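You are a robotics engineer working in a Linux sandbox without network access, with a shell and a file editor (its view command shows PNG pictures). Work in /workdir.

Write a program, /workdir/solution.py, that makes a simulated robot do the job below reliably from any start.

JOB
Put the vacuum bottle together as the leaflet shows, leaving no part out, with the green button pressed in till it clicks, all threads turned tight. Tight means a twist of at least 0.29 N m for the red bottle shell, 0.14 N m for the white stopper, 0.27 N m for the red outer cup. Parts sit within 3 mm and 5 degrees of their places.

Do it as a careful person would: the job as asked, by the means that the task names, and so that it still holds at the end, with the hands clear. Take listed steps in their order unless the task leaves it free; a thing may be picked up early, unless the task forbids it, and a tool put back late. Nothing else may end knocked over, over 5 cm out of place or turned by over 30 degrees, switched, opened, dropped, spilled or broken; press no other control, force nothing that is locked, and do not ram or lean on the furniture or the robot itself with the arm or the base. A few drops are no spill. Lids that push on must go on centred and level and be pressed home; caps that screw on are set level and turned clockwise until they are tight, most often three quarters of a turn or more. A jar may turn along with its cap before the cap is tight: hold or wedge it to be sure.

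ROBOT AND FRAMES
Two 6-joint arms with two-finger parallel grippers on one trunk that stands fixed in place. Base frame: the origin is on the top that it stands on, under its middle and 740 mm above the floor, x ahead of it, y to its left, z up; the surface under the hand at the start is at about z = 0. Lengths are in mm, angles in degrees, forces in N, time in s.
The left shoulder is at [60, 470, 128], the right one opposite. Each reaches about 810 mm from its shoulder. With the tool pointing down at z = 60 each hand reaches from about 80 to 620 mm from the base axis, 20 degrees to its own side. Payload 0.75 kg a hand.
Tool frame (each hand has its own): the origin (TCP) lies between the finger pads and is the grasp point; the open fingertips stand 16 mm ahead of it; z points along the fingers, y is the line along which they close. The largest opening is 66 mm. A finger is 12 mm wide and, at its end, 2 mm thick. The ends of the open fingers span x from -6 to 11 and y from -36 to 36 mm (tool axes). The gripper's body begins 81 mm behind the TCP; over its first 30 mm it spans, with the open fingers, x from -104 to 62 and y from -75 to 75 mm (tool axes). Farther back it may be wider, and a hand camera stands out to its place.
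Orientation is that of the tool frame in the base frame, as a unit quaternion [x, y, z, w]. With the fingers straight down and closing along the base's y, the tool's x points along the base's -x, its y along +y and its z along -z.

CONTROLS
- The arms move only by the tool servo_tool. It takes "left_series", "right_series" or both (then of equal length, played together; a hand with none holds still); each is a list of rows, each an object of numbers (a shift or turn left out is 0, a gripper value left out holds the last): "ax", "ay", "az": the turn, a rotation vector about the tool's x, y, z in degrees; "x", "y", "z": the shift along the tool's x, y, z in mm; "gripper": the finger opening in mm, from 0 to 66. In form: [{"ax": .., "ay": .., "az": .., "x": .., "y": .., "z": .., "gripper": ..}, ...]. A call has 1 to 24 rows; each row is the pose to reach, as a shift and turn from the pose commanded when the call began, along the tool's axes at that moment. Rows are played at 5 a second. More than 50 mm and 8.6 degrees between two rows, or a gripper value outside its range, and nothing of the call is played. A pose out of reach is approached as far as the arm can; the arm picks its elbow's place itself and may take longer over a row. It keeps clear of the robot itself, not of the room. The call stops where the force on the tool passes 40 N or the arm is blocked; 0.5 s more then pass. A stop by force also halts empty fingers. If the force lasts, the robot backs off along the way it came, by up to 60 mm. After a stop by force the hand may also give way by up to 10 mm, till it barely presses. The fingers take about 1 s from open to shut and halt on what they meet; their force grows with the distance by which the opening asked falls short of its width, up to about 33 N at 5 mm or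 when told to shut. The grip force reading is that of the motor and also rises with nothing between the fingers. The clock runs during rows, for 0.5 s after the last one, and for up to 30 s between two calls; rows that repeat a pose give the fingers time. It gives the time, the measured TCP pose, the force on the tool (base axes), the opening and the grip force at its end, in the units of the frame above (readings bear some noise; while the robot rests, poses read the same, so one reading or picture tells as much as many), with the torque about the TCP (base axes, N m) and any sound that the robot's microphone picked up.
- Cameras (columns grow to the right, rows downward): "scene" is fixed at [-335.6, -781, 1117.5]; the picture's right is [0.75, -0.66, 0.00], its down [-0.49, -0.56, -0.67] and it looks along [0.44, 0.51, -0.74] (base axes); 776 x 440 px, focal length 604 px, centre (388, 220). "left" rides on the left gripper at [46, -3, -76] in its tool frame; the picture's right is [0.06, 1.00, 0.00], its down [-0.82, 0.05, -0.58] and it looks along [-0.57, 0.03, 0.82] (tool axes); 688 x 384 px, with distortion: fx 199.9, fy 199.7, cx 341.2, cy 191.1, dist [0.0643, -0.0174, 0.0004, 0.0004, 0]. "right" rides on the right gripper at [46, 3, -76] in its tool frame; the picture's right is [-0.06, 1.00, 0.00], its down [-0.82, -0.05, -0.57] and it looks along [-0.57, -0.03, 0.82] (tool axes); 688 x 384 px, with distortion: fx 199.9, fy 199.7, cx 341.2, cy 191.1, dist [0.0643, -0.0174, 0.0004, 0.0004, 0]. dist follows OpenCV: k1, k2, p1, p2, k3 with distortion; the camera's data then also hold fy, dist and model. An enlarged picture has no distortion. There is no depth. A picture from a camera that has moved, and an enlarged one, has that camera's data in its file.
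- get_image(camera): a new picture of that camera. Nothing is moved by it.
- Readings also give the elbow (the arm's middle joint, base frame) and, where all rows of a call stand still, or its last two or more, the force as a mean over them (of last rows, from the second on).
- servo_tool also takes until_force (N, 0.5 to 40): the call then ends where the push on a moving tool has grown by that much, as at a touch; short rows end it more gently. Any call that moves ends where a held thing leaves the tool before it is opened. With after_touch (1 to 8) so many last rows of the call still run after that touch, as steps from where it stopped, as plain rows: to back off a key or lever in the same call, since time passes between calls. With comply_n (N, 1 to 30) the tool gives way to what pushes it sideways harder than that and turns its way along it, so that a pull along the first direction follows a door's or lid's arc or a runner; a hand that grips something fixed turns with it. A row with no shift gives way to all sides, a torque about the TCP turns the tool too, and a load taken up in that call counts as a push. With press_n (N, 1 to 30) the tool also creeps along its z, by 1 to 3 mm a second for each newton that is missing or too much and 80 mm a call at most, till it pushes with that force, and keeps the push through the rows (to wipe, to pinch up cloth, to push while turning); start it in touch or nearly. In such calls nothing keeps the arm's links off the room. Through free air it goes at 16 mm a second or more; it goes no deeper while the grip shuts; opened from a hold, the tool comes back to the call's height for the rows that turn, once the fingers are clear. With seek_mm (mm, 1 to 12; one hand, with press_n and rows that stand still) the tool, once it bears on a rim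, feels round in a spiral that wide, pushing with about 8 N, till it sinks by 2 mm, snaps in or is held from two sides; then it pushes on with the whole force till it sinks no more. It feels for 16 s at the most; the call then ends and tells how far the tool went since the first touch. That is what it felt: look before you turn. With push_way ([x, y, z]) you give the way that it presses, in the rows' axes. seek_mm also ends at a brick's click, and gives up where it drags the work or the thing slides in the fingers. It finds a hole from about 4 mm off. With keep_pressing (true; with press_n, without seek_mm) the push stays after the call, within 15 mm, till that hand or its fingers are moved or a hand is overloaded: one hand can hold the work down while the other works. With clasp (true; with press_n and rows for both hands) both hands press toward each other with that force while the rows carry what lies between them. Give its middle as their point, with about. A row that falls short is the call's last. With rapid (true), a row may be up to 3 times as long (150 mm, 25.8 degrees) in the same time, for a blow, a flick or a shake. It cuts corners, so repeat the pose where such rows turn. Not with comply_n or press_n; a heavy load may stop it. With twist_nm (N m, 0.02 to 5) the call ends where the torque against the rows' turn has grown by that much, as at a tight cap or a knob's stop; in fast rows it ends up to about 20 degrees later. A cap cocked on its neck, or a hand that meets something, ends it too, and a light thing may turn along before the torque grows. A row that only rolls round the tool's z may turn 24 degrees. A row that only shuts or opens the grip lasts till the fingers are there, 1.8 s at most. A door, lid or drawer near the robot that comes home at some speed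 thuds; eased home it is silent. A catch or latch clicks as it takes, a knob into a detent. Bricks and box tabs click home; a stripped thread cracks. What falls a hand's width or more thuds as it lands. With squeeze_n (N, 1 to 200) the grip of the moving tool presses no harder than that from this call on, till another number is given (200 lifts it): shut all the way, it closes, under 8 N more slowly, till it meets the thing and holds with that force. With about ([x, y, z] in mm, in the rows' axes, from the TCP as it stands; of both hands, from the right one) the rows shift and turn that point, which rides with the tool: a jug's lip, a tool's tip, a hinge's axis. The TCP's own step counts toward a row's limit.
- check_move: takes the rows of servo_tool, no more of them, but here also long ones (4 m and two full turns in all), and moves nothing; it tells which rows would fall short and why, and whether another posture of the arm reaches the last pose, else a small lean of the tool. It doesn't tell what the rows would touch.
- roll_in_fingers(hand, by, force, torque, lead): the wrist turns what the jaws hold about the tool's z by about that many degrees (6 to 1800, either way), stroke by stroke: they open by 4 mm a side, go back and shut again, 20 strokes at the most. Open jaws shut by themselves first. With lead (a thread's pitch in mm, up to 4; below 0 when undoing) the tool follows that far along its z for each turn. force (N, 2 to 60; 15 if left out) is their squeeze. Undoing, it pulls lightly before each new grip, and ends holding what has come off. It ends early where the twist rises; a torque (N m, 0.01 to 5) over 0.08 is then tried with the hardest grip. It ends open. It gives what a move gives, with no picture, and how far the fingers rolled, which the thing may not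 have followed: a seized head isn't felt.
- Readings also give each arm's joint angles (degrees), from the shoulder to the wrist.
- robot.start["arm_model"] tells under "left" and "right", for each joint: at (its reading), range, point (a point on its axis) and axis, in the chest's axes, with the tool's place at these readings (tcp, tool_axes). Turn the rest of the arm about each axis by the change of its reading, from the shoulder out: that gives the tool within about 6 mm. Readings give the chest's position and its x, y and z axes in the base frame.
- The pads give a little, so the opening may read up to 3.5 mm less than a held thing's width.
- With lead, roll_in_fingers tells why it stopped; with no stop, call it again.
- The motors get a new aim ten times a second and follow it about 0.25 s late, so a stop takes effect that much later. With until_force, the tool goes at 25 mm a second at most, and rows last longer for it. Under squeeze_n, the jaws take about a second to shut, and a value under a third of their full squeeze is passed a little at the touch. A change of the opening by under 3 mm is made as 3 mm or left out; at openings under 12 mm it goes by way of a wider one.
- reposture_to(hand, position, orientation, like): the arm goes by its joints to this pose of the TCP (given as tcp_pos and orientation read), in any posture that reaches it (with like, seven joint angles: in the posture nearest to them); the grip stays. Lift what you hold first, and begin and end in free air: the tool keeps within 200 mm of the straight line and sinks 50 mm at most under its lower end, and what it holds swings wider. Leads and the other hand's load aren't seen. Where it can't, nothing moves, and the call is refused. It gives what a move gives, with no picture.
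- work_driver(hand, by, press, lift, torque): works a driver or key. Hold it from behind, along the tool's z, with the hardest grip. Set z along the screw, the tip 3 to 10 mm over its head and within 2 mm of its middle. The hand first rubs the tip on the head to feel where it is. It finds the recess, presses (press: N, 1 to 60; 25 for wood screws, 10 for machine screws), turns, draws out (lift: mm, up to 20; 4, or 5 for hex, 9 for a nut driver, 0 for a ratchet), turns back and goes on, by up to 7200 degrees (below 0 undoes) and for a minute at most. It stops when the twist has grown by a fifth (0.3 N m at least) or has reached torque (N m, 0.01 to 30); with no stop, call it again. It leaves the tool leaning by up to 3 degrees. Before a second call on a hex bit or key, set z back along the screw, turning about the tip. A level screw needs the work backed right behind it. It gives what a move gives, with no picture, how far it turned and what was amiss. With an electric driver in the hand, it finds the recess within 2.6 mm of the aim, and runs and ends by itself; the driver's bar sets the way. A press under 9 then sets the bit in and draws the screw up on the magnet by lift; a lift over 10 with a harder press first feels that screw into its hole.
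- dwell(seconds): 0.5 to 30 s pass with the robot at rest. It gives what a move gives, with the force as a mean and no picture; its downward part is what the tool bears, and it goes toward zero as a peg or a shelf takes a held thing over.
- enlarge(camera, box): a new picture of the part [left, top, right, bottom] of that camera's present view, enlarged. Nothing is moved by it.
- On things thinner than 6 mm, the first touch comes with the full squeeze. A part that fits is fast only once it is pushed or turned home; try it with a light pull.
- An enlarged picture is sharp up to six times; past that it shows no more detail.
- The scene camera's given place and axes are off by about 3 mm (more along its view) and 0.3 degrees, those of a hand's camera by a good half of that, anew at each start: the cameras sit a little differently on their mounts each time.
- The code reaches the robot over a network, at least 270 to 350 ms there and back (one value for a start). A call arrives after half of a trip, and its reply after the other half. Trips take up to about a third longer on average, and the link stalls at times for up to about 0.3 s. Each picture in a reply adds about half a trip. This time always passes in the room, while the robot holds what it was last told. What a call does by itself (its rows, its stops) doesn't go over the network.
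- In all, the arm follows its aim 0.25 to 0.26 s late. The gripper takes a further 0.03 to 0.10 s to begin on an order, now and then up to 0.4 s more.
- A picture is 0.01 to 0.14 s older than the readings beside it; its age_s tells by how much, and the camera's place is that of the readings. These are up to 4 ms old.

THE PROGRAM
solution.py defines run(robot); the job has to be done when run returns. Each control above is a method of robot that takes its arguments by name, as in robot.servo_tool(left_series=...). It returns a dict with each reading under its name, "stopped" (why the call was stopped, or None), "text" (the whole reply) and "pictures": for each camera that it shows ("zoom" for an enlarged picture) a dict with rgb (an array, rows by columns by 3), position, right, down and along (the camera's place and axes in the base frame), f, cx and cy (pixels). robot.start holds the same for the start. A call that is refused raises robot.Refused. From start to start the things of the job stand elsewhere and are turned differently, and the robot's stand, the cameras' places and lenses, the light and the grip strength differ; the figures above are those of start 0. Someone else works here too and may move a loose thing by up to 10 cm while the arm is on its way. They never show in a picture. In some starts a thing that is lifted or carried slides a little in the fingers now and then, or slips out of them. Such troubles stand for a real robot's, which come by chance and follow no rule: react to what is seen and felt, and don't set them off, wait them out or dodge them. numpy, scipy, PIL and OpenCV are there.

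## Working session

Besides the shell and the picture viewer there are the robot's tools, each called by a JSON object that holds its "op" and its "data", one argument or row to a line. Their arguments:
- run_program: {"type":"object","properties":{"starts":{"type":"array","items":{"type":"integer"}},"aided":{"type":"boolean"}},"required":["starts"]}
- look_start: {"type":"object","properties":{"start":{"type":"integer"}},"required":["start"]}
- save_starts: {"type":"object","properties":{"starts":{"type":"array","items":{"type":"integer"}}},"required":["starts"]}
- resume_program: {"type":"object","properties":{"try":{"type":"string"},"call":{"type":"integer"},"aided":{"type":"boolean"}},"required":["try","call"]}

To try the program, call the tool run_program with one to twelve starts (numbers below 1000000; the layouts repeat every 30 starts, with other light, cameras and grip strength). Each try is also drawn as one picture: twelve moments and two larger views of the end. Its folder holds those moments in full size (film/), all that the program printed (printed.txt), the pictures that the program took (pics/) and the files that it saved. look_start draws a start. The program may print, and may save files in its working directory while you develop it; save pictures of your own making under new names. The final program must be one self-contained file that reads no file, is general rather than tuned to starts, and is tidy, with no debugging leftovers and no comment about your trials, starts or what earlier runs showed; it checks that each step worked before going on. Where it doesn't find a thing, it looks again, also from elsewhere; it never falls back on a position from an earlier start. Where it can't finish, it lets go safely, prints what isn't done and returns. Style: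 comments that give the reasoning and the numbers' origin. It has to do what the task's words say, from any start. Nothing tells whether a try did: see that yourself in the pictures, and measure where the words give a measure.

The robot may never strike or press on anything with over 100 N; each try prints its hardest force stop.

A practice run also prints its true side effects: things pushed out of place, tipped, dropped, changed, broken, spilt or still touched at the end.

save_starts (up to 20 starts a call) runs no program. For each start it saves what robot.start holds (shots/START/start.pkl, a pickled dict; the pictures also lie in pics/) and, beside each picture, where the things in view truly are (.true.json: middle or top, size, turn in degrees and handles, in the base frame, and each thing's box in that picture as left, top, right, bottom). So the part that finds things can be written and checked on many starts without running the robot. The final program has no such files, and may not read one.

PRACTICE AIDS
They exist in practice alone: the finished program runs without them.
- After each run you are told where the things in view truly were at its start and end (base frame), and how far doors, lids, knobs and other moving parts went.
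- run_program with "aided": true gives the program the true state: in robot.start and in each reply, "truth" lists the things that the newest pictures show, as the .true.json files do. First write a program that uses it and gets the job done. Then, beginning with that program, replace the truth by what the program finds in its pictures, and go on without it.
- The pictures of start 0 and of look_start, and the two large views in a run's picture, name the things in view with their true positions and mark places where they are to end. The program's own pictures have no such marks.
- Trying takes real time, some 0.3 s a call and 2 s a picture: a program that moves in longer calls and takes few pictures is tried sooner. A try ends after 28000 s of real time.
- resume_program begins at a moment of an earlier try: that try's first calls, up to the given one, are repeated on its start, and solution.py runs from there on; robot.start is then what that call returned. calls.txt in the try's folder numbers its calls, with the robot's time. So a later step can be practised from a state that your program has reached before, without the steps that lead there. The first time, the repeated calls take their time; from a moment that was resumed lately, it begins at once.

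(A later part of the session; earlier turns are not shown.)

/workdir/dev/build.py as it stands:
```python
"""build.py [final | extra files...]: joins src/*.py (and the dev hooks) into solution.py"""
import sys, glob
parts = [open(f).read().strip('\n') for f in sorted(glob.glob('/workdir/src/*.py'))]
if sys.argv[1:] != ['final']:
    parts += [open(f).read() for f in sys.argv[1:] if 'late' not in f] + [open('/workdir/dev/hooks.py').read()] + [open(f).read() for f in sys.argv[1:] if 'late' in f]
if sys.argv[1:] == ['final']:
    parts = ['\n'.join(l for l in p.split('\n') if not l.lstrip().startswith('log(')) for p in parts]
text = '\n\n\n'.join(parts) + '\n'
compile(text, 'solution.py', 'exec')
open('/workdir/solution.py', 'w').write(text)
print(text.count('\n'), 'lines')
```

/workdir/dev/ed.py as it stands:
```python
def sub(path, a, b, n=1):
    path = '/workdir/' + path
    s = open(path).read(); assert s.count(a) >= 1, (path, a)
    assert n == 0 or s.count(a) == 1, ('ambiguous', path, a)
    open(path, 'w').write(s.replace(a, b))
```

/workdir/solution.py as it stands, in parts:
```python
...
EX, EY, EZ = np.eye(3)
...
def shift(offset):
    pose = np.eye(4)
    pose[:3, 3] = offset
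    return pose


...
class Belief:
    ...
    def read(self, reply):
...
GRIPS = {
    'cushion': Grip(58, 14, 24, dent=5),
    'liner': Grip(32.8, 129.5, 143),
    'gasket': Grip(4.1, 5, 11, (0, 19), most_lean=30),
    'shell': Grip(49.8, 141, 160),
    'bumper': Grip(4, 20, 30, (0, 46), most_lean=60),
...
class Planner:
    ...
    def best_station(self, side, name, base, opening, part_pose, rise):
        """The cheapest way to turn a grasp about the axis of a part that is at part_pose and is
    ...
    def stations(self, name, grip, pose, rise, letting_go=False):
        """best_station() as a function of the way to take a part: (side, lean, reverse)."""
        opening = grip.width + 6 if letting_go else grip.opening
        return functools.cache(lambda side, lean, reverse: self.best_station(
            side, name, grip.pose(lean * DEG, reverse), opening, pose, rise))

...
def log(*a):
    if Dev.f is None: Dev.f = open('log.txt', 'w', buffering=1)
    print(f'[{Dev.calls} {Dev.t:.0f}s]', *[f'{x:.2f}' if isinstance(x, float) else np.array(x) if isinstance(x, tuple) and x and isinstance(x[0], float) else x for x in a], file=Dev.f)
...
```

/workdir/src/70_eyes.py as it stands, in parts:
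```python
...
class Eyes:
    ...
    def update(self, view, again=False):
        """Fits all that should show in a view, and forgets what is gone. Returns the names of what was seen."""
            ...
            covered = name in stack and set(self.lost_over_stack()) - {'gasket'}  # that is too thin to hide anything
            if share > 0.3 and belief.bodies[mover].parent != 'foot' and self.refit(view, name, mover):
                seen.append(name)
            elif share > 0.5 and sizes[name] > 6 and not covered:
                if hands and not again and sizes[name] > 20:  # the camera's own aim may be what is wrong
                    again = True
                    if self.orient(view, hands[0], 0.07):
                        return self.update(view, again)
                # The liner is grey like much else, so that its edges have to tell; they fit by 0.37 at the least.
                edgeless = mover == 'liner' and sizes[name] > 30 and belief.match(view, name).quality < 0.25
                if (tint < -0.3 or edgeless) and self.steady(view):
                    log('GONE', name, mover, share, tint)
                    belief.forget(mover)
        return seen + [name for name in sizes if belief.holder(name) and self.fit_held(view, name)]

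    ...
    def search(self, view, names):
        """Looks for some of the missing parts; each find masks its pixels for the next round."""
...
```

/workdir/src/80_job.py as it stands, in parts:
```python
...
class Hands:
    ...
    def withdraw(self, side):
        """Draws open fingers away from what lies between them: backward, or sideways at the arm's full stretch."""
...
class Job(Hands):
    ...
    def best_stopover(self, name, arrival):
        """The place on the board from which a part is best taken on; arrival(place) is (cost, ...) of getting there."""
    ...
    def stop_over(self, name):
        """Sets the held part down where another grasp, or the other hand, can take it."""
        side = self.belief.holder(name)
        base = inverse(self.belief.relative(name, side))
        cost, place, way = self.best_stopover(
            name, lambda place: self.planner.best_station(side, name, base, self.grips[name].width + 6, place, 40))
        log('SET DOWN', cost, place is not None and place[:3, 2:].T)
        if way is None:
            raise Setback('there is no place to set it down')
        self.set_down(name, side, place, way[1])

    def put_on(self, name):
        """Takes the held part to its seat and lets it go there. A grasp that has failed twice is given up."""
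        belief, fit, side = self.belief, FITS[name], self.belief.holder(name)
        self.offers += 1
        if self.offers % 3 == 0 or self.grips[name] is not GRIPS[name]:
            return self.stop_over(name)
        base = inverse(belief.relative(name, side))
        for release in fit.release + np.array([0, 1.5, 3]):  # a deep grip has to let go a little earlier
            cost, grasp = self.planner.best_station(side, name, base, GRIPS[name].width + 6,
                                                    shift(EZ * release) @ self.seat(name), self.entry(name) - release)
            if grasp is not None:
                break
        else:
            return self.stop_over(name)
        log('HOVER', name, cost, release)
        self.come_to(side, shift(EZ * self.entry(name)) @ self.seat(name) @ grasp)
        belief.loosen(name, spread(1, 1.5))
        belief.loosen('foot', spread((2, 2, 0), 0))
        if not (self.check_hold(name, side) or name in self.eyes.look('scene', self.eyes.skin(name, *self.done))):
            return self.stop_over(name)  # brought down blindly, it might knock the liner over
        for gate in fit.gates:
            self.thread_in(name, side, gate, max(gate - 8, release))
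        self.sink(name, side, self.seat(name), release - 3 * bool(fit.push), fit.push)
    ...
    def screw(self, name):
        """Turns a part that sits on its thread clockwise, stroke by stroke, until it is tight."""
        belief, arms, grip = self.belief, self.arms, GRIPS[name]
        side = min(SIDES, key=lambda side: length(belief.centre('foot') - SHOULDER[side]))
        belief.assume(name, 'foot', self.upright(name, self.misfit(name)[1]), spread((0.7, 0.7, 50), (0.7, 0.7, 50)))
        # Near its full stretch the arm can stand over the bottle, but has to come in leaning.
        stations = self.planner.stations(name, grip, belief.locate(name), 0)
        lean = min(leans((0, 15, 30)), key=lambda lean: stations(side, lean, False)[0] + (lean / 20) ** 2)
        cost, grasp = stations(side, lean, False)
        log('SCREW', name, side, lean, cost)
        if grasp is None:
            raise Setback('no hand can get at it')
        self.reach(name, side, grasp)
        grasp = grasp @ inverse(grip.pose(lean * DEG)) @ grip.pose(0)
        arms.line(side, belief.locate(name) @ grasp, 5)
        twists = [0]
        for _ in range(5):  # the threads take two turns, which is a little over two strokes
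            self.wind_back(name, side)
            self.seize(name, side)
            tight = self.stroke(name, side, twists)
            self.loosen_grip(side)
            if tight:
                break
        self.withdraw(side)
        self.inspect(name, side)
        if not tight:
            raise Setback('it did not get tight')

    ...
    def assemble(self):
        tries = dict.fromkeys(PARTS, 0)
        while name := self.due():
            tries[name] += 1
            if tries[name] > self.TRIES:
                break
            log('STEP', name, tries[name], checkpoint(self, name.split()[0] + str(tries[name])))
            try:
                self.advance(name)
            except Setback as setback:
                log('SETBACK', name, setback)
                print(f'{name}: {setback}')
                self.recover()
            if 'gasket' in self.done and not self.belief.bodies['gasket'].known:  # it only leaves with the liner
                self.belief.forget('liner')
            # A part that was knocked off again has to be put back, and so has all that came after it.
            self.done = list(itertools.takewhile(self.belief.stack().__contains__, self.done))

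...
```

```bash
cd /workdir && cat src/30_arm.py src/40_view.py src/68_search.py
```

```text
# ---------------------------------------------------------------------------------------------
# The arms. Joints: yaw, shoulder, elbow, roll, pitch, spin. The lengths are those of arm_model.

SIDES = ('left', 'right')
SHOULDER = {'left': np.array([60., 470, 128]), 'right': np.array([60., -470, 128])}
READING_SIGN = {'left': np.array([-1, 1, 1, -1, 1, -1]), 'right': np.ones(6)}
JOINT_AXES = np.array([EZ, EY, EY, EZ, EY, EZ])
LINKS = np.array([[0, 0, 0], [59.55, 0, 300], [0, 0, 300], [0, 0, 0], [0, 0, 0], [0, 0, 199.8]])
UPPER_LENGTH, FORE_LENGTH, KINK = length(LINKS[1]), length(LINKS[2]), np.arctan2(LINKS[1, 0], LINKS[1, 2])
# The joints' ranges less a reserve; the pitch also keeps off 0, where roll and spin fall together.
LOWEST = np.array([-150, -100, 19, -165, 14, -168]) * DEG
HIGHEST = np.array([150, 67, 170, 165, 121, 168]) * DEG
FULL_OPENING = 66


def other(side):
    return SIDES[side == 'left']


def chain(side, joints):
    """The frames of the six links, each at its joint, and of the tool."""
    pose, frames = shift(SHOULDER[side]), []
    for axis, angle, link in zip(JOINT_AXES, joints, LINKS):
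        frames.append(pose @ turn(axis * angle))
        pose = frames[-1] @ shift(link)
    return frames + [pose]


def tool_pose(side, joints):
    return chain(side, joints)[-1]


def joint_twists(side, joints, point=np.zeros(3)):
    """The tool's twist about a point of the room for each joint."""
    frames = np.array(chain(side, joints)[:6])
    axes = np.einsum('nij,nj->ni', frames[:, :3, :3], JOINT_AXES)
    return np.c_[np.cross(axes, point - frames[:, :3, 3]), axes].T


def wrist_place(joints):
    """How far the wrist is out from the yaw axis, and how high over the shoulder."""
    angles = np.array([joints[1] + KINK, joints[1] + joints[2]])
    return np.array([np.sin(angles), np.cos(angles)]) @ [UPPER_LENGTH, FORE_LENGTH]


def bend_for(radius, height):
    """Shoulder and elbow for a place of the wrist, with the elbow up; out of reach the arm is stretched."""
    cosine = (radius ** 2 + height ** 2 - UPPER_LENGTH ** 2 - FORE_LENGTH ** 2) / (2 * UPPER_LENGTH * FORE_LENGTH)
    bend = np.arccos(np.clip(cosine, -1, 1))
    ahead = np.arctan2(FORE_LENGTH * np.sin(bend), UPPER_LENGTH + FORE_LENGTH * np.cos(bend))
    return np.arctan2(radius, height) - ahead - KINK, bend + KINK


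def with_wrist_at(joints, radius, height):
    """The posture with the wrist as near another place as is easy, and the hand leaning about as before."""
    shoulder, elbow = bend_for(np.clip(radius, 110, np.sqrt(570 ** 2 - height ** 2)), height)
    pitch = joints[4] - (shoulder + elbow - joints[1] - joints[2]) * np.cos(joints[3])
    return np.clip([joints[0], shoulder, elbow, joints[3], pitch, joints[5]], LOWEST, HIGHEST)


def joints_for(side, pose):
    wrist = carry(pose, -LINKS[5]) - SHOULDER[side]
    yaw, (shoulder, elbow) = np.arctan2(wrist[1], wrist[0]), bend_for(length(wrist[:2]), wrist[2])
    m = turn(-EY * (shoulder + elbow)) @ turn(-EZ * yaw) @ pose
    return np.array([yaw, shoulder, elbow, np.arctan2(m[1, 2], m[0, 2]), np.arccos(np.clip(m[2, 2], -1, 1)),
                     np.arctan2(m[2, 1], -m[2, 0])])


def leeway(joints):
    """The least angle by which any joint stays inside its range. The wrist also has to keep 60 mm off
    the yaw axis, where a pose of the hand no longer tells the yaw."""
    return min((joints - LOWEST).min(), (HIGHEST - joints).min(), (wrist_place(joints)[0] - 60) / FORE_LENGTH)


# A finger, with y = 0 at the inside of its tip: a wedge whose inner face flares by 6 degrees. The
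# first five corners span the three edges that the hand's camera sees against the background.
FINGER_CORNERS = np.array([(17.83, 22.75, -30), (8.58, 2.62, 16), (8.13, 0, 16), (-0.95, 0, 16), (-19.45, 5.21, -35),
                           (-0.95, 2.6, 16), (20, 5.2, -35), (-19, 22.7, -30)])
FINGER_ROOT = np.array(list(itertools.product((-28, 28), (6.5, 26), (-43, -56)))
                       + list(itertools.product((-19, 19), (6, 25), (-33, -75))))
FINGERS = {sign: Shape(Block(FINGER_CORNERS * [1, sign, 1], [(0, 1), (2, 3), (3, 4)]),
                       Block(FINGER_ROOT * [1, sign, 1]), step=9) for sign in (1, -1)}
FINGERTIP = np.array([3.6, 0, 16])
PAD = np.array([2.5, 0, 13])  # where the fingers bear on what they hold
# Rail, camera, bracket and motors, in the tool's frame.
PALM = Shape(box((-21, 21), (-77, 77), (-100, -73)), box((20, 62), (-12, 12), (-95, -78)),
             box((-106, -25), (-23, 23), (-137, -90)), box((-38, 38), (-38, 38), (-200, -100)), step=16)
PEDESTAL = Shape(rod(75, 170, (0, 0, -128)), rod(120, 25, (0, 0, -128)), step=100)
UPPER_ARM = Shape(rod(45, 300), rod(62, 90, (35, 0, 250)), step=40)
FOREARM = Shape(rod(28, 300), rod(42, 140, (0, 0, 190)), rod(50, 90), step=30)


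def hand_pieces(pose, opening):
    return [(PALM, pose)] + [(FINGERS[sign], pose @ shift(EY * sign * opening / 2)) for sign in (1, -1)]


def arm_pieces(side, joints, opening):
    frames = chain(side, joints)
    return [(UPPER_ARM, frames[1]), (FOREARM, frames[2])] + hand_pieces(frames[6], opening)


def skin_of(pieces):
    return np.concatenate([carry(pose, shape.skin) for shape, pose in pieces])


def clearance(points, pieces):
    """The least distance from any of the points to any of the pieces."""
    low, high = points.min(0), points.max(0)
    gap = float(Turned.MARGIN)
    for shape, pose in pieces:
        middle = carry(pose, shape.middle)
        if length(middle - np.clip(middle, low, high)) - shape.reach < gap:
            gap = min(gap, shape.distance(carry(inverse(pose), points)).min())
    return gap
# ---------------------------------------------------------------------------------------------
# Pictures, and the fit of a shape's edges to them. All of it is in the camera's frame.

# Colours as they were measured in pictures that show the board's wood as WOOD: the direction in RGB,
# how many degrees it may be off, and the range of lengths from shade to light.
WOOD = np.array([96, 72, 52])
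COLOURS = {
    'wood': ((73, 55, 40), 2.0, 40, 190), 'table': ((49, 66, 57), 2.0, 50, 240),
    'red': ((95, 25, 19), 5.5, 30, 200), 'orange': ((88, 43, 20), 4.5, 45, 240),
    'yellow': ((79, 59, 19), 4.5, 55, 280), 'green': ((42, 77, 48), 4.0, 40, 200),
    'white': ((60, 58, 55), 2.5, 85, 450), 'cream': ((64, 59, 49), 2.2, 85, 420),
    'metal': ((60, 58, 55), 4.0, 0, 250), 'dark': ((60, 57, 56), 3.5, 0, 100),
    'mirror': ((59, 60, 54), 12, 0, 450),
}


class View:
    DIRECTIONS = 8

    def __init__(self, camera, picture, gain=1):
        self.camera, self.gain = camera, gain
        self.rgb = picture['rgb']
        self.focal = picture['f']
        self.centre = np.array([picture['cx'], picture['cy']]) - 0.5
        self.size = np.array(self.rgb.shape[1::-1])
        # In logarithms an edge is as strong in shade as in light; the 20 damps the grain of dark parts.
        self.log = np.log(cv2.GaussianBlur(self.rgb.astype(np.float32), (0, 0), 0.8) + 20)
        self.edge_maps, self.tints = None, {}

    def project(self, points):
        return self.centre + self.focal * points[..., :2] / np.maximum(points[..., 2:], 1e-3)

    def rays(self, pixels):
        return unit(np.c_[(pixels - self.centre) / self.focal, np.ones(len(pixels))])

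    def contains(self, pixels, border=3):
        return ((pixels > border) & (pixels < self.size - 1 - border)).all(-1)

    def cells(self, pixels):
        """Row and column of the nearest pixels."""
        return tuple(np.clip(pixels[..., i] + 0.5, 0, self.size[i] - 1).astype(np.intp) for i in (1, 0))

    def evidence(self, colour, pixels):
        """Near 1 where pixels have a colour, near -1 where they show wood or table instead, else near 0."""
        if colour not in self.tints:
            shown = (np.exp(self.log[::2, ::2]) - 19.5) * self.gain
            light = length(shown)
            weights = []
            for direction, tolerance, darkest, lightest in map(COLOURS.get, dict.fromkeys((colour, 'wood', 'table'))):
                angle = np.arccos(np.clip(shown @ unit(np.array(direction)) / light, -1, 1))
                width = np.hypot(tolerance * DEG, 1.5 / light)  # the grain is about 1.5 levels
                beyond = np.log(np.clip(light, darkest, lightest) / light) / 0.15
                weights.append(np.exp(-0.5 * (angle / width) ** 2 - 0.5 * beyond ** 2) * 3 * DEG / width)
            self.tints[colour] = (weights[0] - sum(weights[1:])) / (sum(weights) + 0.03)
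            if colour == 'mirror':  # it shows the wood too, but in streaks that the board does not have
                grey, window = self.log[::2, ::2].mean(2), (int(np.clip(self.focal / 250, 5, 15)) | 1,) * 2
                streaks = np.sqrt(abs(cv2.blur(grey * grey, window) - cv2.blur(grey, window) ** 2))
                self.tints[colour] = np.maximum(self.tints[colour], np.clip(streaks / 0.04 - 1.3, -1, 1))
        rows, columns = self.cells(pixels)
        return self.tints[colour][rows // 2, columns // 2] * self.contains(pixels, 0)

    def edge_likeness(self, pixels, normals, tolerance):
        """Near 1 where an edge runs close by in the right direction, near 0 in clutter or blank."""
        if self.edge_maps is None:
            smooth = cv2.GaussianBlur(self.log, (0, 0), 0.9)
            dx, dy = (cv2.Sobel(smooth, cv2.CV_32F, *order) * 250 for order in ((1, 0), (0, 1)))
            grain = np.median(np.hypot(dx, dy).max(2))
            level = max(50, 3.5 * grain)
            found = cv2.Canny(dx.astype(np.int16), dy.astype(np.int16), 0.6 * level, level, L2gradient=True) > 0
            doubled = np.arctan2(2 * (dx * dy).sum(2), (dx * dx - dy * dy).sum(2))
            self.edge_maps = np.array([
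                cv2.distanceTransform(np.uint8(~(found & (np.cos(doubled - angle) > np.cos(36 * DEG)))), cv2.DIST_L2, 3)
                for angle in np.arange(self.DIRECTIONS) * 2 * np.pi / self.DIRECTIONS]).clip(0, 999)
        way = np.round(np.arctan2(normals[:, 1], normals[:, 0]) * self.DIRECTIONS / np.pi).astype(int)
        rows, columns = self.cells(pixels)
        along, across = (np.exp(-0.5 * (self.edge_maps[(way + k) % self.DIRECTIONS, rows, columns] / tolerance) ** 2)
                         for k in (0, self.DIRECTIONS // 2))
        return (along - 0.4 * across) * self.contains(pixels)

    def crossings(self, pixels, normals, span):
        """Offsets and weights of the five strongest edges that cross each normal within the span."""
        steps = np.arange(-span - 2, span + 3)[:, None]
        colours = 0
        for sideways in (-1.5, 0, 1.5):
            at = np.float32((pixels + sideways * normals[:, ::-1] * [1, -1])[:, None] + steps * normals[:, None])
            colours += cv2.remap(self.log, at[..., 0], at[..., 1], cv2.INTER_LINEAR, borderMode=cv2.BORDER_REPLICATE)
        slope = length(colours[:, 2:] - colours[:, :-2]) / 6
        before, here, after = slope[:, :-2], slope[:, 1:-1], slope[:, 2:]
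        peaks = np.where((here > before) & (here >= after), here, 0)
        best = np.argsort(-peaks, 1)[:, :5]
        before, after, peaks = (np.take_along_axis(a, best, 1) for a in (before, after, peaks))
        offsets = best - span + np.clip(0.5 * (before - after) / np.minimum(before - 2 * peaks + after, -1e-9), -.5, .5)
        return offsets, peaks ** 2 / (peaks ** 2 + 0.04 ** 2)  # a step of 4 % a pixel counts half


def unhidden(points, pieces, slack=1.0):
    """Which points the camera sees past the pieces."""
    ways = length(points)
    seen = np.ones(len(points), bool)
    for shape, pose in pieces:
        seen &= shape.pierce(inverse(pose)[:3, 3], points / ways[:, None] @ pose[:3, :3]) > ways - slack
    return seen


def silhouette(view, shape, pose):
    """Points on the near side of a shape, evenly spread over its image, and the area of each."""
    pixels = view.project(carry(pose, shape.skin))
    low, high = (np.clip(corner, -0.2 * view.size, 1.2 * view.size) for corner in (pixels.min(0), pixels.max(0)))
    shares = (np.mgrid[:18, :18].reshape(2, -1).T + 0.5) / 18
    rays = view.rays(low + shares * (high - low))
    ways = shape.pierce(inverse(pose)[:3, 3], rays @ pose[:3, :3])
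    return (rays * ways[:, None].clip(0, 1e6))[ways < np.inf], np.prod(high - low) / len(shares)


class Edges:
    """The edges that a view would show of some pieces, at about every fourth pixel."""

    def __init__(self, view, pieces, screens):
        found = []
        for shape, pose in pieces:
            step = 4 * length(carry(pose, shape.middle)) / view.focal
            points, directions = shape.edges(inverse(pose)[:3, 3], np.clip(step, shape.reach / 40, shape.reach / 6))
            found.append(np.c_[carry(pose, points), directions @ pose[:3, :3].T])
        found = np.concatenate(found)
        found = found[unhidden(found[:, :3], pieces, 0.6)]
        whole = len(found)
        found = found[(found[:, 2] > 10) & view.contains(view.project(found[:, :3]))]
        found = found[unhidden(found[:, :3], screens)]
        self.share = len(found) / max(whole, 1)
        self.view, self.pieces, self.points = view, pieces, found[:, :3]
        self.pixels = view.project(self.points)
        self.normals = unit(view.project(self.points + 0.05 * found[:, 3:]) - self.pixels)[:, ::-1] * [1, -1]

    def __len__(self):
        return len(self.points)

    def flow(self, pivot):
        """How each point's pixel moves with a twist about the pivot."""
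        depth = self.points[:, 2:, None]
        along = np.dstack([np.tile(np.eye(2), (len(self), 1, 1)), -self.points[:, :2, None] / depth])
        along *= self.view.focal / depth
        return np.dstack([along, np.cross((self.points - pivot)[:, None], along)])

    def beside(self, pixels):
        return unhidden(1e4 * self.view.rays(pixels), self.pieces)

    def on_outline(self):
        """Which points border on the background, where an edge can be counted on."""
        return self.beside(self.pixels + 1.5 * self.normals) != self.beside(self.pixels - 1.5 * self.normals)

    def surround(self, gap):
        """Pixels of the background at some gap from the edges."""
        pixels = np.r_[self.pixels + gap * self.normals, self.pixels - gap * self.normals]
        return pixels[self.beside(pixels)]


class Match:
    """The pose near a guess at which a body's edges lie best on those of a view.

    pieces(pose) gives the body's pieces; doubt is the guess's covariance about the body's pivot.
    """

    FEWEST = 14

    def __init__(self, view, pieces, pivot, guess, doubt, screens):
        self.pose, self.quality, self.share, self.merit = guess, 0, 0, -np.inf
        edges = Edges(view, pieces(guess), screens)
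        if len(edges) < self.FEWEST:
            return
        self.share = edges.share
        twist = self.search(edges, carry(guess, pivot), doubt)
        for span, widths in ((7, (2.5, 2, 1.5)), (5, (1.5, 1.2, 1)), (3, (1, 0.8, 0.8))):
            self.pose = twisted(guess, twist, pivot)
            edges = Edges(view, pieces(self.pose), screens)
            if len(edges) < self.FEWEST:
                return
            offsets, strengths = view.crossings(edges.pixels, edges.normals, span)
            rows = np.einsum('ni,nij->nj', edges.normals, edges.flow(carry(self.pose, pivot)))
            step = np.zeros(6)
            for width in widths:  # each point is drawn to its edges by their nearness, ever more choosily
                pulls = strengths * np.exp(-0.5 * ((offsets - (rows @ step)[:, None]) / width) ** 2)
                total = pulls.sum(1)
                weights = total / (total + 0.3) / width ** 2
                information = rows.T * weights @ rows
                gradient = rows.T @ (weights * (pulls * offsets).sum(1) / (total + 1e-12))
                step = np.linalg.solve(np.eye(6) + doubt @ information, doubt @ gradient - twist)
            twist = twist + step
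        self.pose = twisted(self.pose, step, pivot)
        self.edges, self.share, self.support = edges, edges.share, pulls.max(1)
        outline = edges.on_outline()
        self.weights = 0.15 + outline
        self.quality = self.support @ self.weights / self.weights.sum()
        self.merit = (self.support - 0.2 - 0.2 * outline).sum()  # tells poses of one shape apart
        # Neighbouring points err alike, so all of them count as 12 that are good to half a pixel
        # and to the 0.2 mm of the outlines.
        error = np.hypot(0.5, 0.2 * view.focal / np.median(length(edges.points)))
        trust = min(12, len(edges) / 4) / len(edges) * (width / error) ** 2
        self.information, self.gradient = trust * information, trust * (gradient - information @ step)

    @staticmethod
    def search(edges, pivot, doubt):
        """Tries random twists within the doubt, in ever narrower rounds about the best."""
        values, vectors = np.linalg.eigh(doubt)
        root = vectors * np.sqrt(np.maximum(values, 0))
        some = slice(None, None, len(edges) // 120 + 1)
        flow = edges.flow(pivot)[some] @ root
        squares, ways = np.linalg.eigh(np.einsum('nij,nik->jk', flow, flow) / len(flow))
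        root, flow, sways = root @ ways, flow @ ways, np.sqrt(np.maximum(squares, 1e-9))
        best, scope = np.zeros(6), sways.max()
        random = np.random.default_rng(0)
        while scope > 0.9:
            tries = best + random.normal(size=(900, 6)) * np.minimum(1.5 * scope / sways, 1.2) * (sways > scope / 8)
            tries[0] = best
            pixels = edges.pixels[some] + (flow @ tries.T).transpose(2, 0, 1)
            scores = edges.view.edge_likeness(pixels, edges.normals[some], max(1.2, scope / 3)).mean(1)
            best, scope = tries[np.argmax(scores - 0.004 * (tries ** 2).sum(1))], scope / 2.5
        return root @ best
# ---------------------------------------------------------------------------------------------
# Finding things whose place is unknown: colour proposes, and a fit of the edges decides.

TABLE_LOW, TABLE_HIGH = np.array([-400, -660]), np.array([330, 590])  # in the board's frame
CROWN = Shape(rod(32, 90, (0, 0, 145)))  # in the foot's frame


def floor_grid(low, high, step):
    xs, ys = (np.arange(a, b, step) for a, b in zip(low, high))
    return np.stack(np.meshgrid(xs, ys, [0.], indexing='ij'), -1)[:, :, 0]


def white_balance(belief, view):
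    """The gain that makes the commonest colour in front of the robot, which is the board's, look like WOOD."""
    points = carry(inverse(belief.locate(view.camera)), floor_grid((190, -420), (530, 480), 12).reshape(-1, 3))
    points = points[view.contains(view.project(points)) & unhidden(points, belief.screens(view.camera))]
    if len(points) < 50:
        return np.ones(3)
    colours = np.exp(view.log[view.cells(view.project(points))]) - 19.5
    alike = unit(colours) @ unit(colours).T > np.cos(3.5 * DEG)
    return WOOD / np.median(colours[alike[alike.sum(1).argmax()]], 0)


def board_place(view, pose):
    """Where a rectangle of the board's size covers the most wood and the least table."""
    grid = floor_grid((0, -800), (750, 900), 5) + EZ * BOARD_TOP
    cover = cv2.blur(view.evidence('wood', view.project(carry(inverse(pose), grid))),
                     (2 * BOARD_HALF[::-1] // 5).tolist(), borderType=cv2.BORDER_CONSTANT)
    return grid[np.unravel_index(cover.argmax(), cover.shape)] * [1, 1, 0]


def at_rest(name, tilt, heading=0):
    """A part's pose on the level z = 0, tilted toward a heading, with its centre over the origin."""
    part = PARTS[name]
    pose = turn(EZ * heading) @ turn(EY * tilt) @ shift(-part.centre)
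    return shift(-EZ * carry(pose, part.skin)[:, 2].min()) @ pose


def rests(name):
    """The ways in which a part can lie still, in groups of equal height."""
    if name == 'ring':
        return [[at_rest(name, 0, heading) for heading in ALL_ROUND]]
    # The strainer lies on its flange and its lower end; the button may also lean on its stem and its rim.
    lying = {'foot': (), 'strainer': (83,), 'button': (42, 90)}.get(name, (90,))
    groups = [[at_rest(name, 0)]] + [[at_rest(name, tilt * DEG, heading) for heading in ALL_ROUND] for tilt in lying]
    if name not in ('foot', *TALL, *REVERSIBLE):  # the tall ones do not stay on their necks
        groups.append([at_rest(name, np.pi)])
    return groups


class Sighting:
    """A part fitted to a view, from a guess of how it rests."""

    def __init__(self, search, name, guess, doubt):
        view, part = search.view, search.parts[name]
        self.name, self.part, self.guess, self.doubt = name, part, guess, doubt
        rotation = np.kron(np.eye(2), search.into[:3, :3])
        self.match = match = Match(view, lambda pose: [(part, pose)], part.centre, search.into @ guess,
                                   rotation @ doubt @ rotation.T, search.screens)
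        self.likely, self.merit = False, -np.inf
        if match.quality < 0.4 or match.share < 0.6:
            return
        self.pose = inverse(search.into) @ match.pose
        self.points = silhouette(view, part, match.pose)[0]
        pixels = view.project(self.points)
        self.tint = search.evidence(name, pixels).sum() / (len(pixels) + 3)
        # A fit to a piece of something larger has more of the same colour all round it.
        self.halo = view.evidence(part.colour, match.edges.surround(4)).clip(0).mean() * (part.colour != 'mirror')
        self.score = match.quality + 0.4 * self.tint - 0.5 * self.halo
        self.likely = self.tint > 0.1 and self.score > 0.7
        # The light comes from above, so the faces that look up are the bright ones: that tells the
        # closed end of a cup from the open one.
        upward = part.normals(carry(inverse(match.pose), self.points)) @ self.pose[2, :3]
        moments = np.cov(upward, view.log[view.cells(pixels)].mean(1))
        self.shading = moments[0, 1] / np.sqrt((moments[0, 0] + 0.02) * (moments[1, 1] + 0.003))
        standing = guess[2, 2] > 0.7  # as things mostly do; another way of resting has to fit better
        self.merit = match.merit + 4 * np.sqrt(len(match.edges)) * (0.3 * self.shading + 0.15 * standing)

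    def clashes(self, rival):
        """Whether two sightings claim the same room or the same pixels."""
        shared = 1 - unhidden(3 * self.points, [(rival.part, rival.match.pose)]).mean()
        return shared > 0.4 or clearance(carry(self.pose, self.part.skin), [(rival.part, rival.pose)]) < -4


def without_clashes(sightings):
    kept = []
    for sighting in sightings:
        if not any(sighting.clashes(k) or k.clashes(sighting) for k in kept):
            kept.append(sighting)
    return kept


class Search:
    """Looks for parts in one view, among the pixels that nothing known accounts for."""

    def __init__(self, belief, view, without=()):
        self.view, self.board = view, belief.locate('board')
        self.parts = {**PARTS, 'foot': assembly(belief.stack())}
        self.into = inverse(belief.locate(view.camera))
        self.screens = belief.screens(view.camera, without)
        pixels = np.mgrid[2:view.size[1]:4, 2:view.size[0]:4][::-1]
        rays = view.rays(pixels.reshape(2, -1).T)
        board = self.into @ self.board
        points = rays * (board[:3, 3] @ board[:3, 2] / np.minimum(rays @ board[:3, 2], -1e-3))[:, None]
        spots = carry(inverse(board), points)[:, :2]
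        known = [piece for piece in self.screens if piece[0] is not NESTS] + [(LEAFLET, board)]
        if len(belief.stack()) > 2 and belief.knows('foot'):  # what shows on the bottle's top is not on the table
            known.append((CROWN, self.into @ belief.locate('foot')))
        fresh = ((spots > TABLE_LOW) & (spots < TABLE_HIGH)).all(1) & unhidden(points, known)
        # The cloth is white with yellow stripes, so only the pale parts are not looked for there.
        self.fresh = [cv2.erode(np.uint8(mask).reshape(pixels.shape[1:]), np.ones((3, 3)))
                      for mask in (fresh & unhidden(points, [(CLOTH, board)]), fresh)]

    def evidence(self, name, pixels):
        colour = self.parts[name].colour
        fresh = self.fresh[colour in ('red', 'orange', 'green', 'dark')]
        cells = tuple(np.minimum(cells // 4, size - 1) for cells, size in zip(self.view.cells(pixels), fresh.shape))
        evidence = self.view.evidence(colour, pixels)
        return np.where(fresh[cells], evidence, np.minimum(evidence, 0))

    def patches(self, name, height, least=0.08):
        """The middles of the best patches of a part's colour, taken to lie at some height."""
        part = self.parts[name]
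        grid = carry(self.board, floor_grid(TABLE_LOW, TABLE_HIGH, 4)) + EZ * height
        size = int(part.radius / 2) | 1
        cover = cv2.blur(self.evidence(name, self.view.project(carry(self.into, grid))).clip(0), (size, size))
        cover = cv2.blur(cover, (size // 2 | 1,) * 2)
        for _ in range(4):
            best = np.unravel_index(cover.argmax(), cover.shape)
            if cover[best] < least:
                return
            yield grid[best]
            cover[length(grid - grid[best]) < 1.2 * part.reach + 10] = 0

    def slide(self, name, pose):
        """Slides a pose over the table to where it covers the most of its colour: (cover, share, pose)."""
        part = self.parts[name]
        points, area = silhouette(self.view, part, self.into @ pose)
        offset, cover = np.zeros(3), 0
        for step in (part.reach / 5, part.reach / 18):
            offsets = offset + floor_grid((-4, -4), (5, 5), 1).reshape(-1, 3) * step
            covers = self.evidence(name, self.view.project(points + (offsets @ self.into[:3, :3].T)[:, None])).sum(1)
            offset, cover = offsets[covers.argmax()], covers.max()
        return cover * area, cover / (len(points) + 1), shift(offset) @ pose

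    def bedded(self, name, pose):
        """Sets a pose down along the line of sight, and tells how far from level it may rest."""
        part = self.parts[name]
        low = carry(inverse(self.board) @ pose, part.skin)
        low = low[low[:, 2] < low[:, 2].min() + 9] * [1, 1, 0] + EZ * (BOARD_TOP + 2)
        inside = (BOARD_HALF - abs(low[:, :2])).min(1)
        uneven = inside.min() < 3 and inside.max() > -10 or NESTS.distance(low).min() < 3
        sight = carry(pose, part.middle) - inverse(self.into)[:3, 3]
        drop = BOARD_TOP if inside.max() < 0 else 2 * (inside.min() < 0)
        tilt = 0.4 if abs(pose[2, 2]) > 0.9 and (not uneven or name == 'liner') else 12 if uneven else 4
        play = 3 + part.reach / 10
        return (shift(sight * drop / abs(sight[2])) @ pose,
                spread((play, play, 3.5 if tilt > 4 else tilt / 4 + 0.4), (tilt, tilt, 10)))

    def on_table(self, name):
        """The likely sightings of a loose part, one for each patch of its colour."""
        found = []
        for group in rests(name):
            for spot in self.patches(name, BOARD_TOP + carry(group[0], self.parts[name].middle)[2]):
                tries = [self.slide(name, shift((*spot[:2], BOARD_TOP)) @ pose) for pose in group]
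                for _, share, pose in sorted(tries, key=lambda t: -t[0])[:3]:
                    if share > 0.1:
                        found.append(Sighting(self, name, *self.bedded(name, pose)))
        return without_clashes(sorted((s for s in found if s.likely), key=lambda s: -s.merit))

    def best(self, names):
        """Sightings that agree with each other, the surest and largest first."""
        found = [sighting for name in names for sighting in self.on_table(name)]
        return without_clashes(sorted(found, key=lambda s: -s.score * s.part.reach ** 0.2))
```

```bash
cd /workdir && grep -l Traceback runs/*/log.txt; for f in $(grep -l Traceback runs/*/log.txt); do grep -E "^[A-Za-z.]*Error" $f | head -2; done; grep -h -i "warn" runs/04*/printed.txt | sort | uniq -c | head; grep -h "REFUSED" runs/04*/log.txt | cut -d']' -f2 | cut -c1-150 | sort | uniq -c | sort -rn | head; grep -h "END cpu" runs/049*/log.txt
```

```text
runs/010_start12/log.txt
runs/014_start12/log.txt
runs/016_start7/log.txt
runs/021_start7/log.txt
runs/025_start7/log.txt
runs/032_start84/log.txt
runs/034_start84/log.txt
KeyError: 'left_joint angles'
ValueError: not enough values to unpack (expected 5, got 1)
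ValueError: matmul: Input operand 1 does not have enough dimensions (has 0, gufunc core with signature (n?,k),(k,m?)->(n?,m?) requires 1)
ValueError: matmul: Input operand 1 does not have enough dimensions (has 0, gufunc core with signature (n?,k),(k,m?)->(n?,m?) requires 1)
AttributeError: Can't get local object 'experiment.<locals>.advance'
[829 1469s] END cpu 126.58
[810 1437s] END cpu 125.11
[861 1612s] END cpu 145.55
[802 1371s] END cpu 125.42
[935 1550s] END cpu 135.61
[827 1394s] END cpu 156.39
[790 1366s] END cpu 125.53
[831 1474s] END cpu 126.56
[818 1495s] END cpu 120.56
[999 1740s] END cpu 184.04
[818 1390s] END cpu 119.38
[788 1339s] END cpu 126.26
```

```bash
cd /workdir && cat > /tmp/e.py <<'EOF'
exec(open('/workdir/dev/ed.py').read())
sub('src/70_eyes.py', "# The liner is grey like much else, so that its edges have to tell; they fit by 0.37 at the least.", "# The liner has no colour of its own, so its edges have to tell; chance fits up to a quarter of them.")
sub('src/80_job.py', """            except Setback as setback:
                log('SETBACK', name, setback)""", """            except (Setback, ValueError) as setback:  # the latter from a fit that has nothing to go by
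                log('SETBACK', name, setback)""")
EOF
python3 /tmp/e.py; python3 dev/build.py final; cat > dev/lint.py <<'EOF'
import ast,re,collections
src=open('/workdir/solution.py').read();tree=ast.parse(src)
for f in ast.walk(tree):
    if isinstance(f,ast.FunctionDef):
        st={n.id for n in ast.walk(f) if isinstance(n,ast.Name) and isinstance(n.ctx,ast.Store)}|{a.arg for a in f.args.args}
        ld={n.id for n in ast.walk(f) if isinstance(n,ast.Name) and isinstance(n.ctx,ast.Load)}
        u=st-ld-{'_','self'}
        if u: print('unused local',f.name,f.lineno,u)
loads=collections.Counter(n.attr for n in ast.walk(tree) if isinstance(n,ast.Attribute) and isinstance(n.ctx,ast.Load))
loads.update(n.id for n in ast.walk(tree) if isinstance(n,ast.Name) and isinstance(n.ctx,ast.Load))
for n in ast.walk(tree):
    if isinstance(n,(ast.FunctionDef,ast.ClassDef)) and not loads[n.name] and not n.name.startswith('__'): print('unused def',n.name)
    if isinstance(n,ast.Attribute) and isinstance(n.ctx,ast.Store) and not loads[n.attr]: print('unused attr',n.attr)
for n in tree.body:
    if isinstance(n,ast.Assign):
        for t in ast.walk(n.targets[0]):
            if isinstance(t,ast.Name) and not loads[t.id]: print('unused const',t.id)
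import builtins
defined={n.id for n in ast.walk(tree) if isinstance(n,ast.Name) and isinstance(n.ctx,ast.Store)}|{n.arg for n in ast.walk(tree) if isinstance(n,ast.arg)}|{n.name for n in ast.walk(tree) if isinstance(n,(ast.FunctionDef,ast.ClassDef,ast.ExceptHandler))}|{(a.asname or a.name) for n in ast.walk(tree) if isinstance(n,(ast.Import,ast.ImportFrom)) for a in n.names}|set(dir(builtins))
print('undefined',{n.id for n in ast.walk(tree) if isinstance(n,ast.Name)}-defined)
print('long',[i+1 for i,l in enumerate(src.split('\n')) if len(l)>120])
for i,l in enumerate(src.split('\n')):
    if re.search(r'(?<![.\w])log\(|open\(|pickle|truth|\btr(y|ies|ial)s? [0-9]|Dev\b|print\(',l): print(i+1,l)
EOF
python3 dev/lint.py
```

```text
2511 lines
unused local edges 200 {'eye'}
unused local stop_over 2194 {'cost'}
unused local put_on 2204 {'cost'}
unused local screw 2330 {'cost'}
unused def run
undefined set()
long []
2481                 print(f'{name}: {setback}')
2509         print(setback)
2511     print('Not done: ' + ', '.join(left) if left else 'The bottle is put together.')
```

```bash
cd /workdir && cat > /tmp/e.py <<'EOF'
exec(open('/workdir/dev/ed.py').read())
sub('src/80_job.py', "        cost, place, way = self.best_stopover(\n", "        _, place, way = self.best_stopover(\n")
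sub('src/80_job.py', "log('SET DOWN', cost, place", "log('SET DOWN', place")
sub('src/80_job.py', """            cost, grasp = self.planner.best_station(side, name, base, GRIPS[name].width + 6,
                                                    shift(EZ * release)""", """            _, grasp = self.planner.best_station(side, name, base, GRIPS[name].width + 6,
                                                 shift(EZ * release)""")
sub('src/80_job.py', "log('HOVER', name, cost, release)", "log('HOVER', name, release)")
sub('src/80_job.py', "        cost, grasp = stations(side, lean, False)\n", "        _, grasp = stations(side, lean, False)\n")
sub('src/80_job.py', "log('SCREW', name, side, lean, cost)", "log('SCREW', name, side, lean)")
EOF
python3 /tmp/e.py; python3 dev/build.py final; python3 dev/lint.py; grep -nE '#|"""' solution.py | grep -iE "trial|\bruns?\b|\bstarts?\b|earlier|once |was seen|showed|found that|failed" 
```

```text
2511 lines
unused local edges 200 {'eye'}
unused def run
undefined set()
long []
2481                 print(f'{name}: {setback}')
2509         print(setback)
2511     print('Not done: ' + ', '.join(left) if left else 'The bottle is put together.')
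257:        self.seat = seat  # height of its underside over that of the foot, once in place
510:        """Near 1 where an edge runs close by in the right direction, near 0 in clutter or blank."""
746:        """Doubts the lasting error of an arm anew, by a share of what it was doubted at the start."""
920:    # moves once its command leads it by some play, which grows with that weight's lever.
968:        """Evenly spaced joint angles after start and up to end, close enough to be rows."""
1656:        """Fits all that should show in a view, and forgets what is gone. Returns the names of what was seen."""
1716:        """Tries all the ways in which a loose part may rest against a close-up. Returns whether it was seen."""
2205:        """Takes the held part to its seat and lets it go there. A grasp that has failed twice is given up."""
2211:        for release in fit.release + np.array([0, 1.5, 3]):  # a deep grip has to let go a little earlier
2363:        """Turns the open fingers round a part to the start of the wrist's range, and centres them by a look."""
2407:        def home(limit):  # once it is down and level, the stack leaves it no room sideways
2418:        # Heights are seen to within 2 mm only, which is allowed for once a part has twice refused to go lower.
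```

```bash
cd /workdir && sed -n 200,206p runs/049_start2045/calls.txt | cut -c1-300; cat runs/049_start2045/printed.txt; ls runs/049_start2045/pics | head -8; cat runs/049_start2045/pics/$(ls runs/049_start2045/pics | grep json | grep -v true | tail -1); sed -n 2326,2430p solution.py
```

```text
200 324.3 s servo_tool
201 326.1 s servo_tool
202 328.7 s servo_tool
203 331.1 s servo_tool
204 333.7 s servo_tool
205 336.1 s servo_tool
206 338.7 s servo_tool
The bottle is put together.
000_left.json
000_left.png
000_right.json
000_right.png
000_scene.json
000_scene.png
001_zoom.json
001_zoom.png
{"position": [-297.5, -939.7, 949.5], "right": [0.8474, -0.531, 0.0], "down": [-0.3078, -0.4912, -0.8149], "along": [0.4327, 0.6905, -0.5797], "f": 2345.2, "cx": 469.5, "cy": 256.9, "age_s": 0.066}        belief.put(name, shift(EZ * (part.seat + max(0, height - sunk))), spread((1, 1, 3), 3), 'foot')
        self.withdraw(side)
        self.inspect(name, side)

    def screw(self, name):
        """Turns a part that sits on its thread clockwise, stroke by stroke, until it is tight."""
        belief, arms, grip = self.belief, self.arms, GRIPS[name]
        side = min(SIDES, key=lambda side: length(belief.centre('foot') - SHOULDER[side]))
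        belief.assume(name, 'foot', self.upright(name, self.misfit(name)[1]), spread((0.7, 0.7, 50), (0.7, 0.7, 50)))
        # Near its full stretch the arm can stand over the bottle, but has to come in leaning.
        stations = self.planner.stations(name, grip, belief.locate(name), 0)
        lean = min(leans((0, 15, 30)), key=lambda lean: stations(side, lean, False)[0] + (lean / 20) ** 2)
        _, grasp = stations(side, lean, False)
        if grasp is None:
            raise Setback('no hand can get at it')
        self.reach(name, side, grasp)
        grasp = grasp @ inverse(grip.pose(lean * DEG)) @ grip.pose(0)
        arms.line(side, belief.locate(name) @ grasp, 5)
        twists = [0]
        for _ in range(5):  # the threads take two turns, which is a little over two strokes
            self.wind_back(name, side)
            self.seize(name, side)
            tight = self.stroke(name, side, twists)
            self.loosen_grip(side)
            if tight:
                break
        self.withdraw(side)
        self.inspect(name, side)
        if not tight:
            raise Setback('it did not get tight')

    def upright(self, name, height):
        """A part's pose on the foot's axis at a height over its seat, turned about that axis as it is."""
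        pose = self.belief.relative(name, 'foot')
        return shift(EZ * (PARTS[name].seat + height)) @ swing(pose[:3, 2], EZ) @ shift(-pose[:3, 3]) @ pose

    def wind_back(self, name, side):
        """Turns the open fingers round a part to the start of the wrist's range, and centres them by a look."""
        belief, base = self.belief, GRIPS[name].pose(0)

        def hand(spin):
            pose = shift(belief.locate(name)[:3, 3]) @ base
            return turn(EZ * (joints_for(side, pose)[5] - spin), belief.locate(name)[:3, 3]) @ pose

        spins = np.linspace(belief.true_joints(side)[5], -160 * DEG, 41)[1:]
        if self.arms.follow(side, [joints_for(side, hand(spin)) for spin in spins]):
            raise Setback('the hand was stopped')
        belief.loosen('foot', spread((1.5, 1.5, 0), 0))
        self.eyes.look(side, self.eyes.skin(name), 2)
        if not belief.knows(name):
            raise Setback('it is no longer where it was')
        self.arms.settle(side, hand(spins[-1]), PAD, slack=1.5)

    def stroke(self, name, side, twists):
        """One clockwise stroke, with the twists read on the way added to a list. Returns whether it got tight.

        The wrist's own friction adds up to 0.05 N m to the reading and a free thread reads up to 0.10.
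        Half as much again as is asked will do; so will a few steps safely over it, where the grip slips first.
        """
        belief, (asked, push) = self.belief, THREADS[name]
        start, axis, turned = belief.locate(side), belief.locate(name)[:3, 3], 0
        tight = False
        while turned < 320 and not tight:
            step = min(6 if twists[-1] > 0.15 else 20, 320 - turned)
            lowered = shift(EZ * (belief.locate(side)[2, 3] - start[2, 3] - 0.2))
            path = [joints_for(side, lowered @ turn(-EZ * (turned + step * share) * DEG, axis) @ start)
                    for share in (0.25, 0.5, 0.75, 1)]
            if self.arms.follow(side, path, push, learn=False):
                raise Setback('the hand was stopped')
            turned += step
            twists.append(self.arms.twist(side))
            tight = twists[-1] > 1.5 * asked + 0.05 or sum(twist > asked + 0.08 for twist in twists) > 5
        height = 0 if tight else max(0, self.misfit(name)[1] - 3 * turned / 360)
        belief.put(name, self.upright(name, height), spread((0.4, 0.4, 2.5), 0.4), 'foot')
        return tight

    def clicked(self):
        return any('snap' in sound for sound in self.arms.sounds[self.handled['button']:])

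    def make_fast(self, name):
        """Screws or presses a part home, and checks by eye that it is."""
        def home(limit):  # once it is down and level, the stack leaves it no room sideways
            _, height, tilt = self.misfit(name)
            return height < limit and tilt < 5 * DEG

        self.efforts[name] += 1
        if name in THREADS:
            self.screw(name)
        elif not home(2.5) or name == 'button' and not self.clicked():
            self.press(name)
        if name == 'button' and not self.clicked():
            raise Setback('it did not click')
        # Heights are seen to within 2 mm only, which is allowed for once a part has twice refused to go lower.
        if not home(3 if self.efforts[name] < 3 else 5) or self.misfit(name)[1] < -6:
            self.belief.forget(name)
            raise Setback('it is not home')
        play = {'cushion': 0.6, 'liner': 0.8, 'gasket': 1, 'bumper': 0.8, 'ring': 1.2, 'strainer': 1, 'inner cup': 1.2}
        self.belief.assume(name, 'foot', self.upright(name, 0),
                           spread((play.get(name, 0.3),) * 2 + (0.5,), (0.5, 0.5, 50)))

    # ----- the whole

    def advance(self, name):
        """Takes a part from wherever it is to its place."""
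        belief = self.belief
```

```bash
cd /workdir && cat > /tmp/e.py <<'EOF'
exec(open('/workdir/dev/ed.py').read())
sub('src/80_job.py', """            if tight:
                break
        self.withdraw(side)
""", """            if tight:
                break
        print(f'{name}: twisted with {max(twists):.2f} N m')
        self.withdraw(side)
""")
EOF
python3 /tmp/e.py; python3 dev/build.py final; python3 dev/lint.py; cp solution.py dev/final_a.py; md5sum solution.py
```

```text
2512 lines
unused local edges 200 {'eye'}
unused def run
undefined set()
long []
2352         print(f'{name}: twisted with {max(twists):.2f} N m')
2482                 print(f'{name}: {setback}')
2510         print(setback)
2512     print('Not done: ' + ', '.join(left) if left else 'The bottle is put together.')
99084a9e96b4d8d7c610801e1ddf4244  solution.py
```

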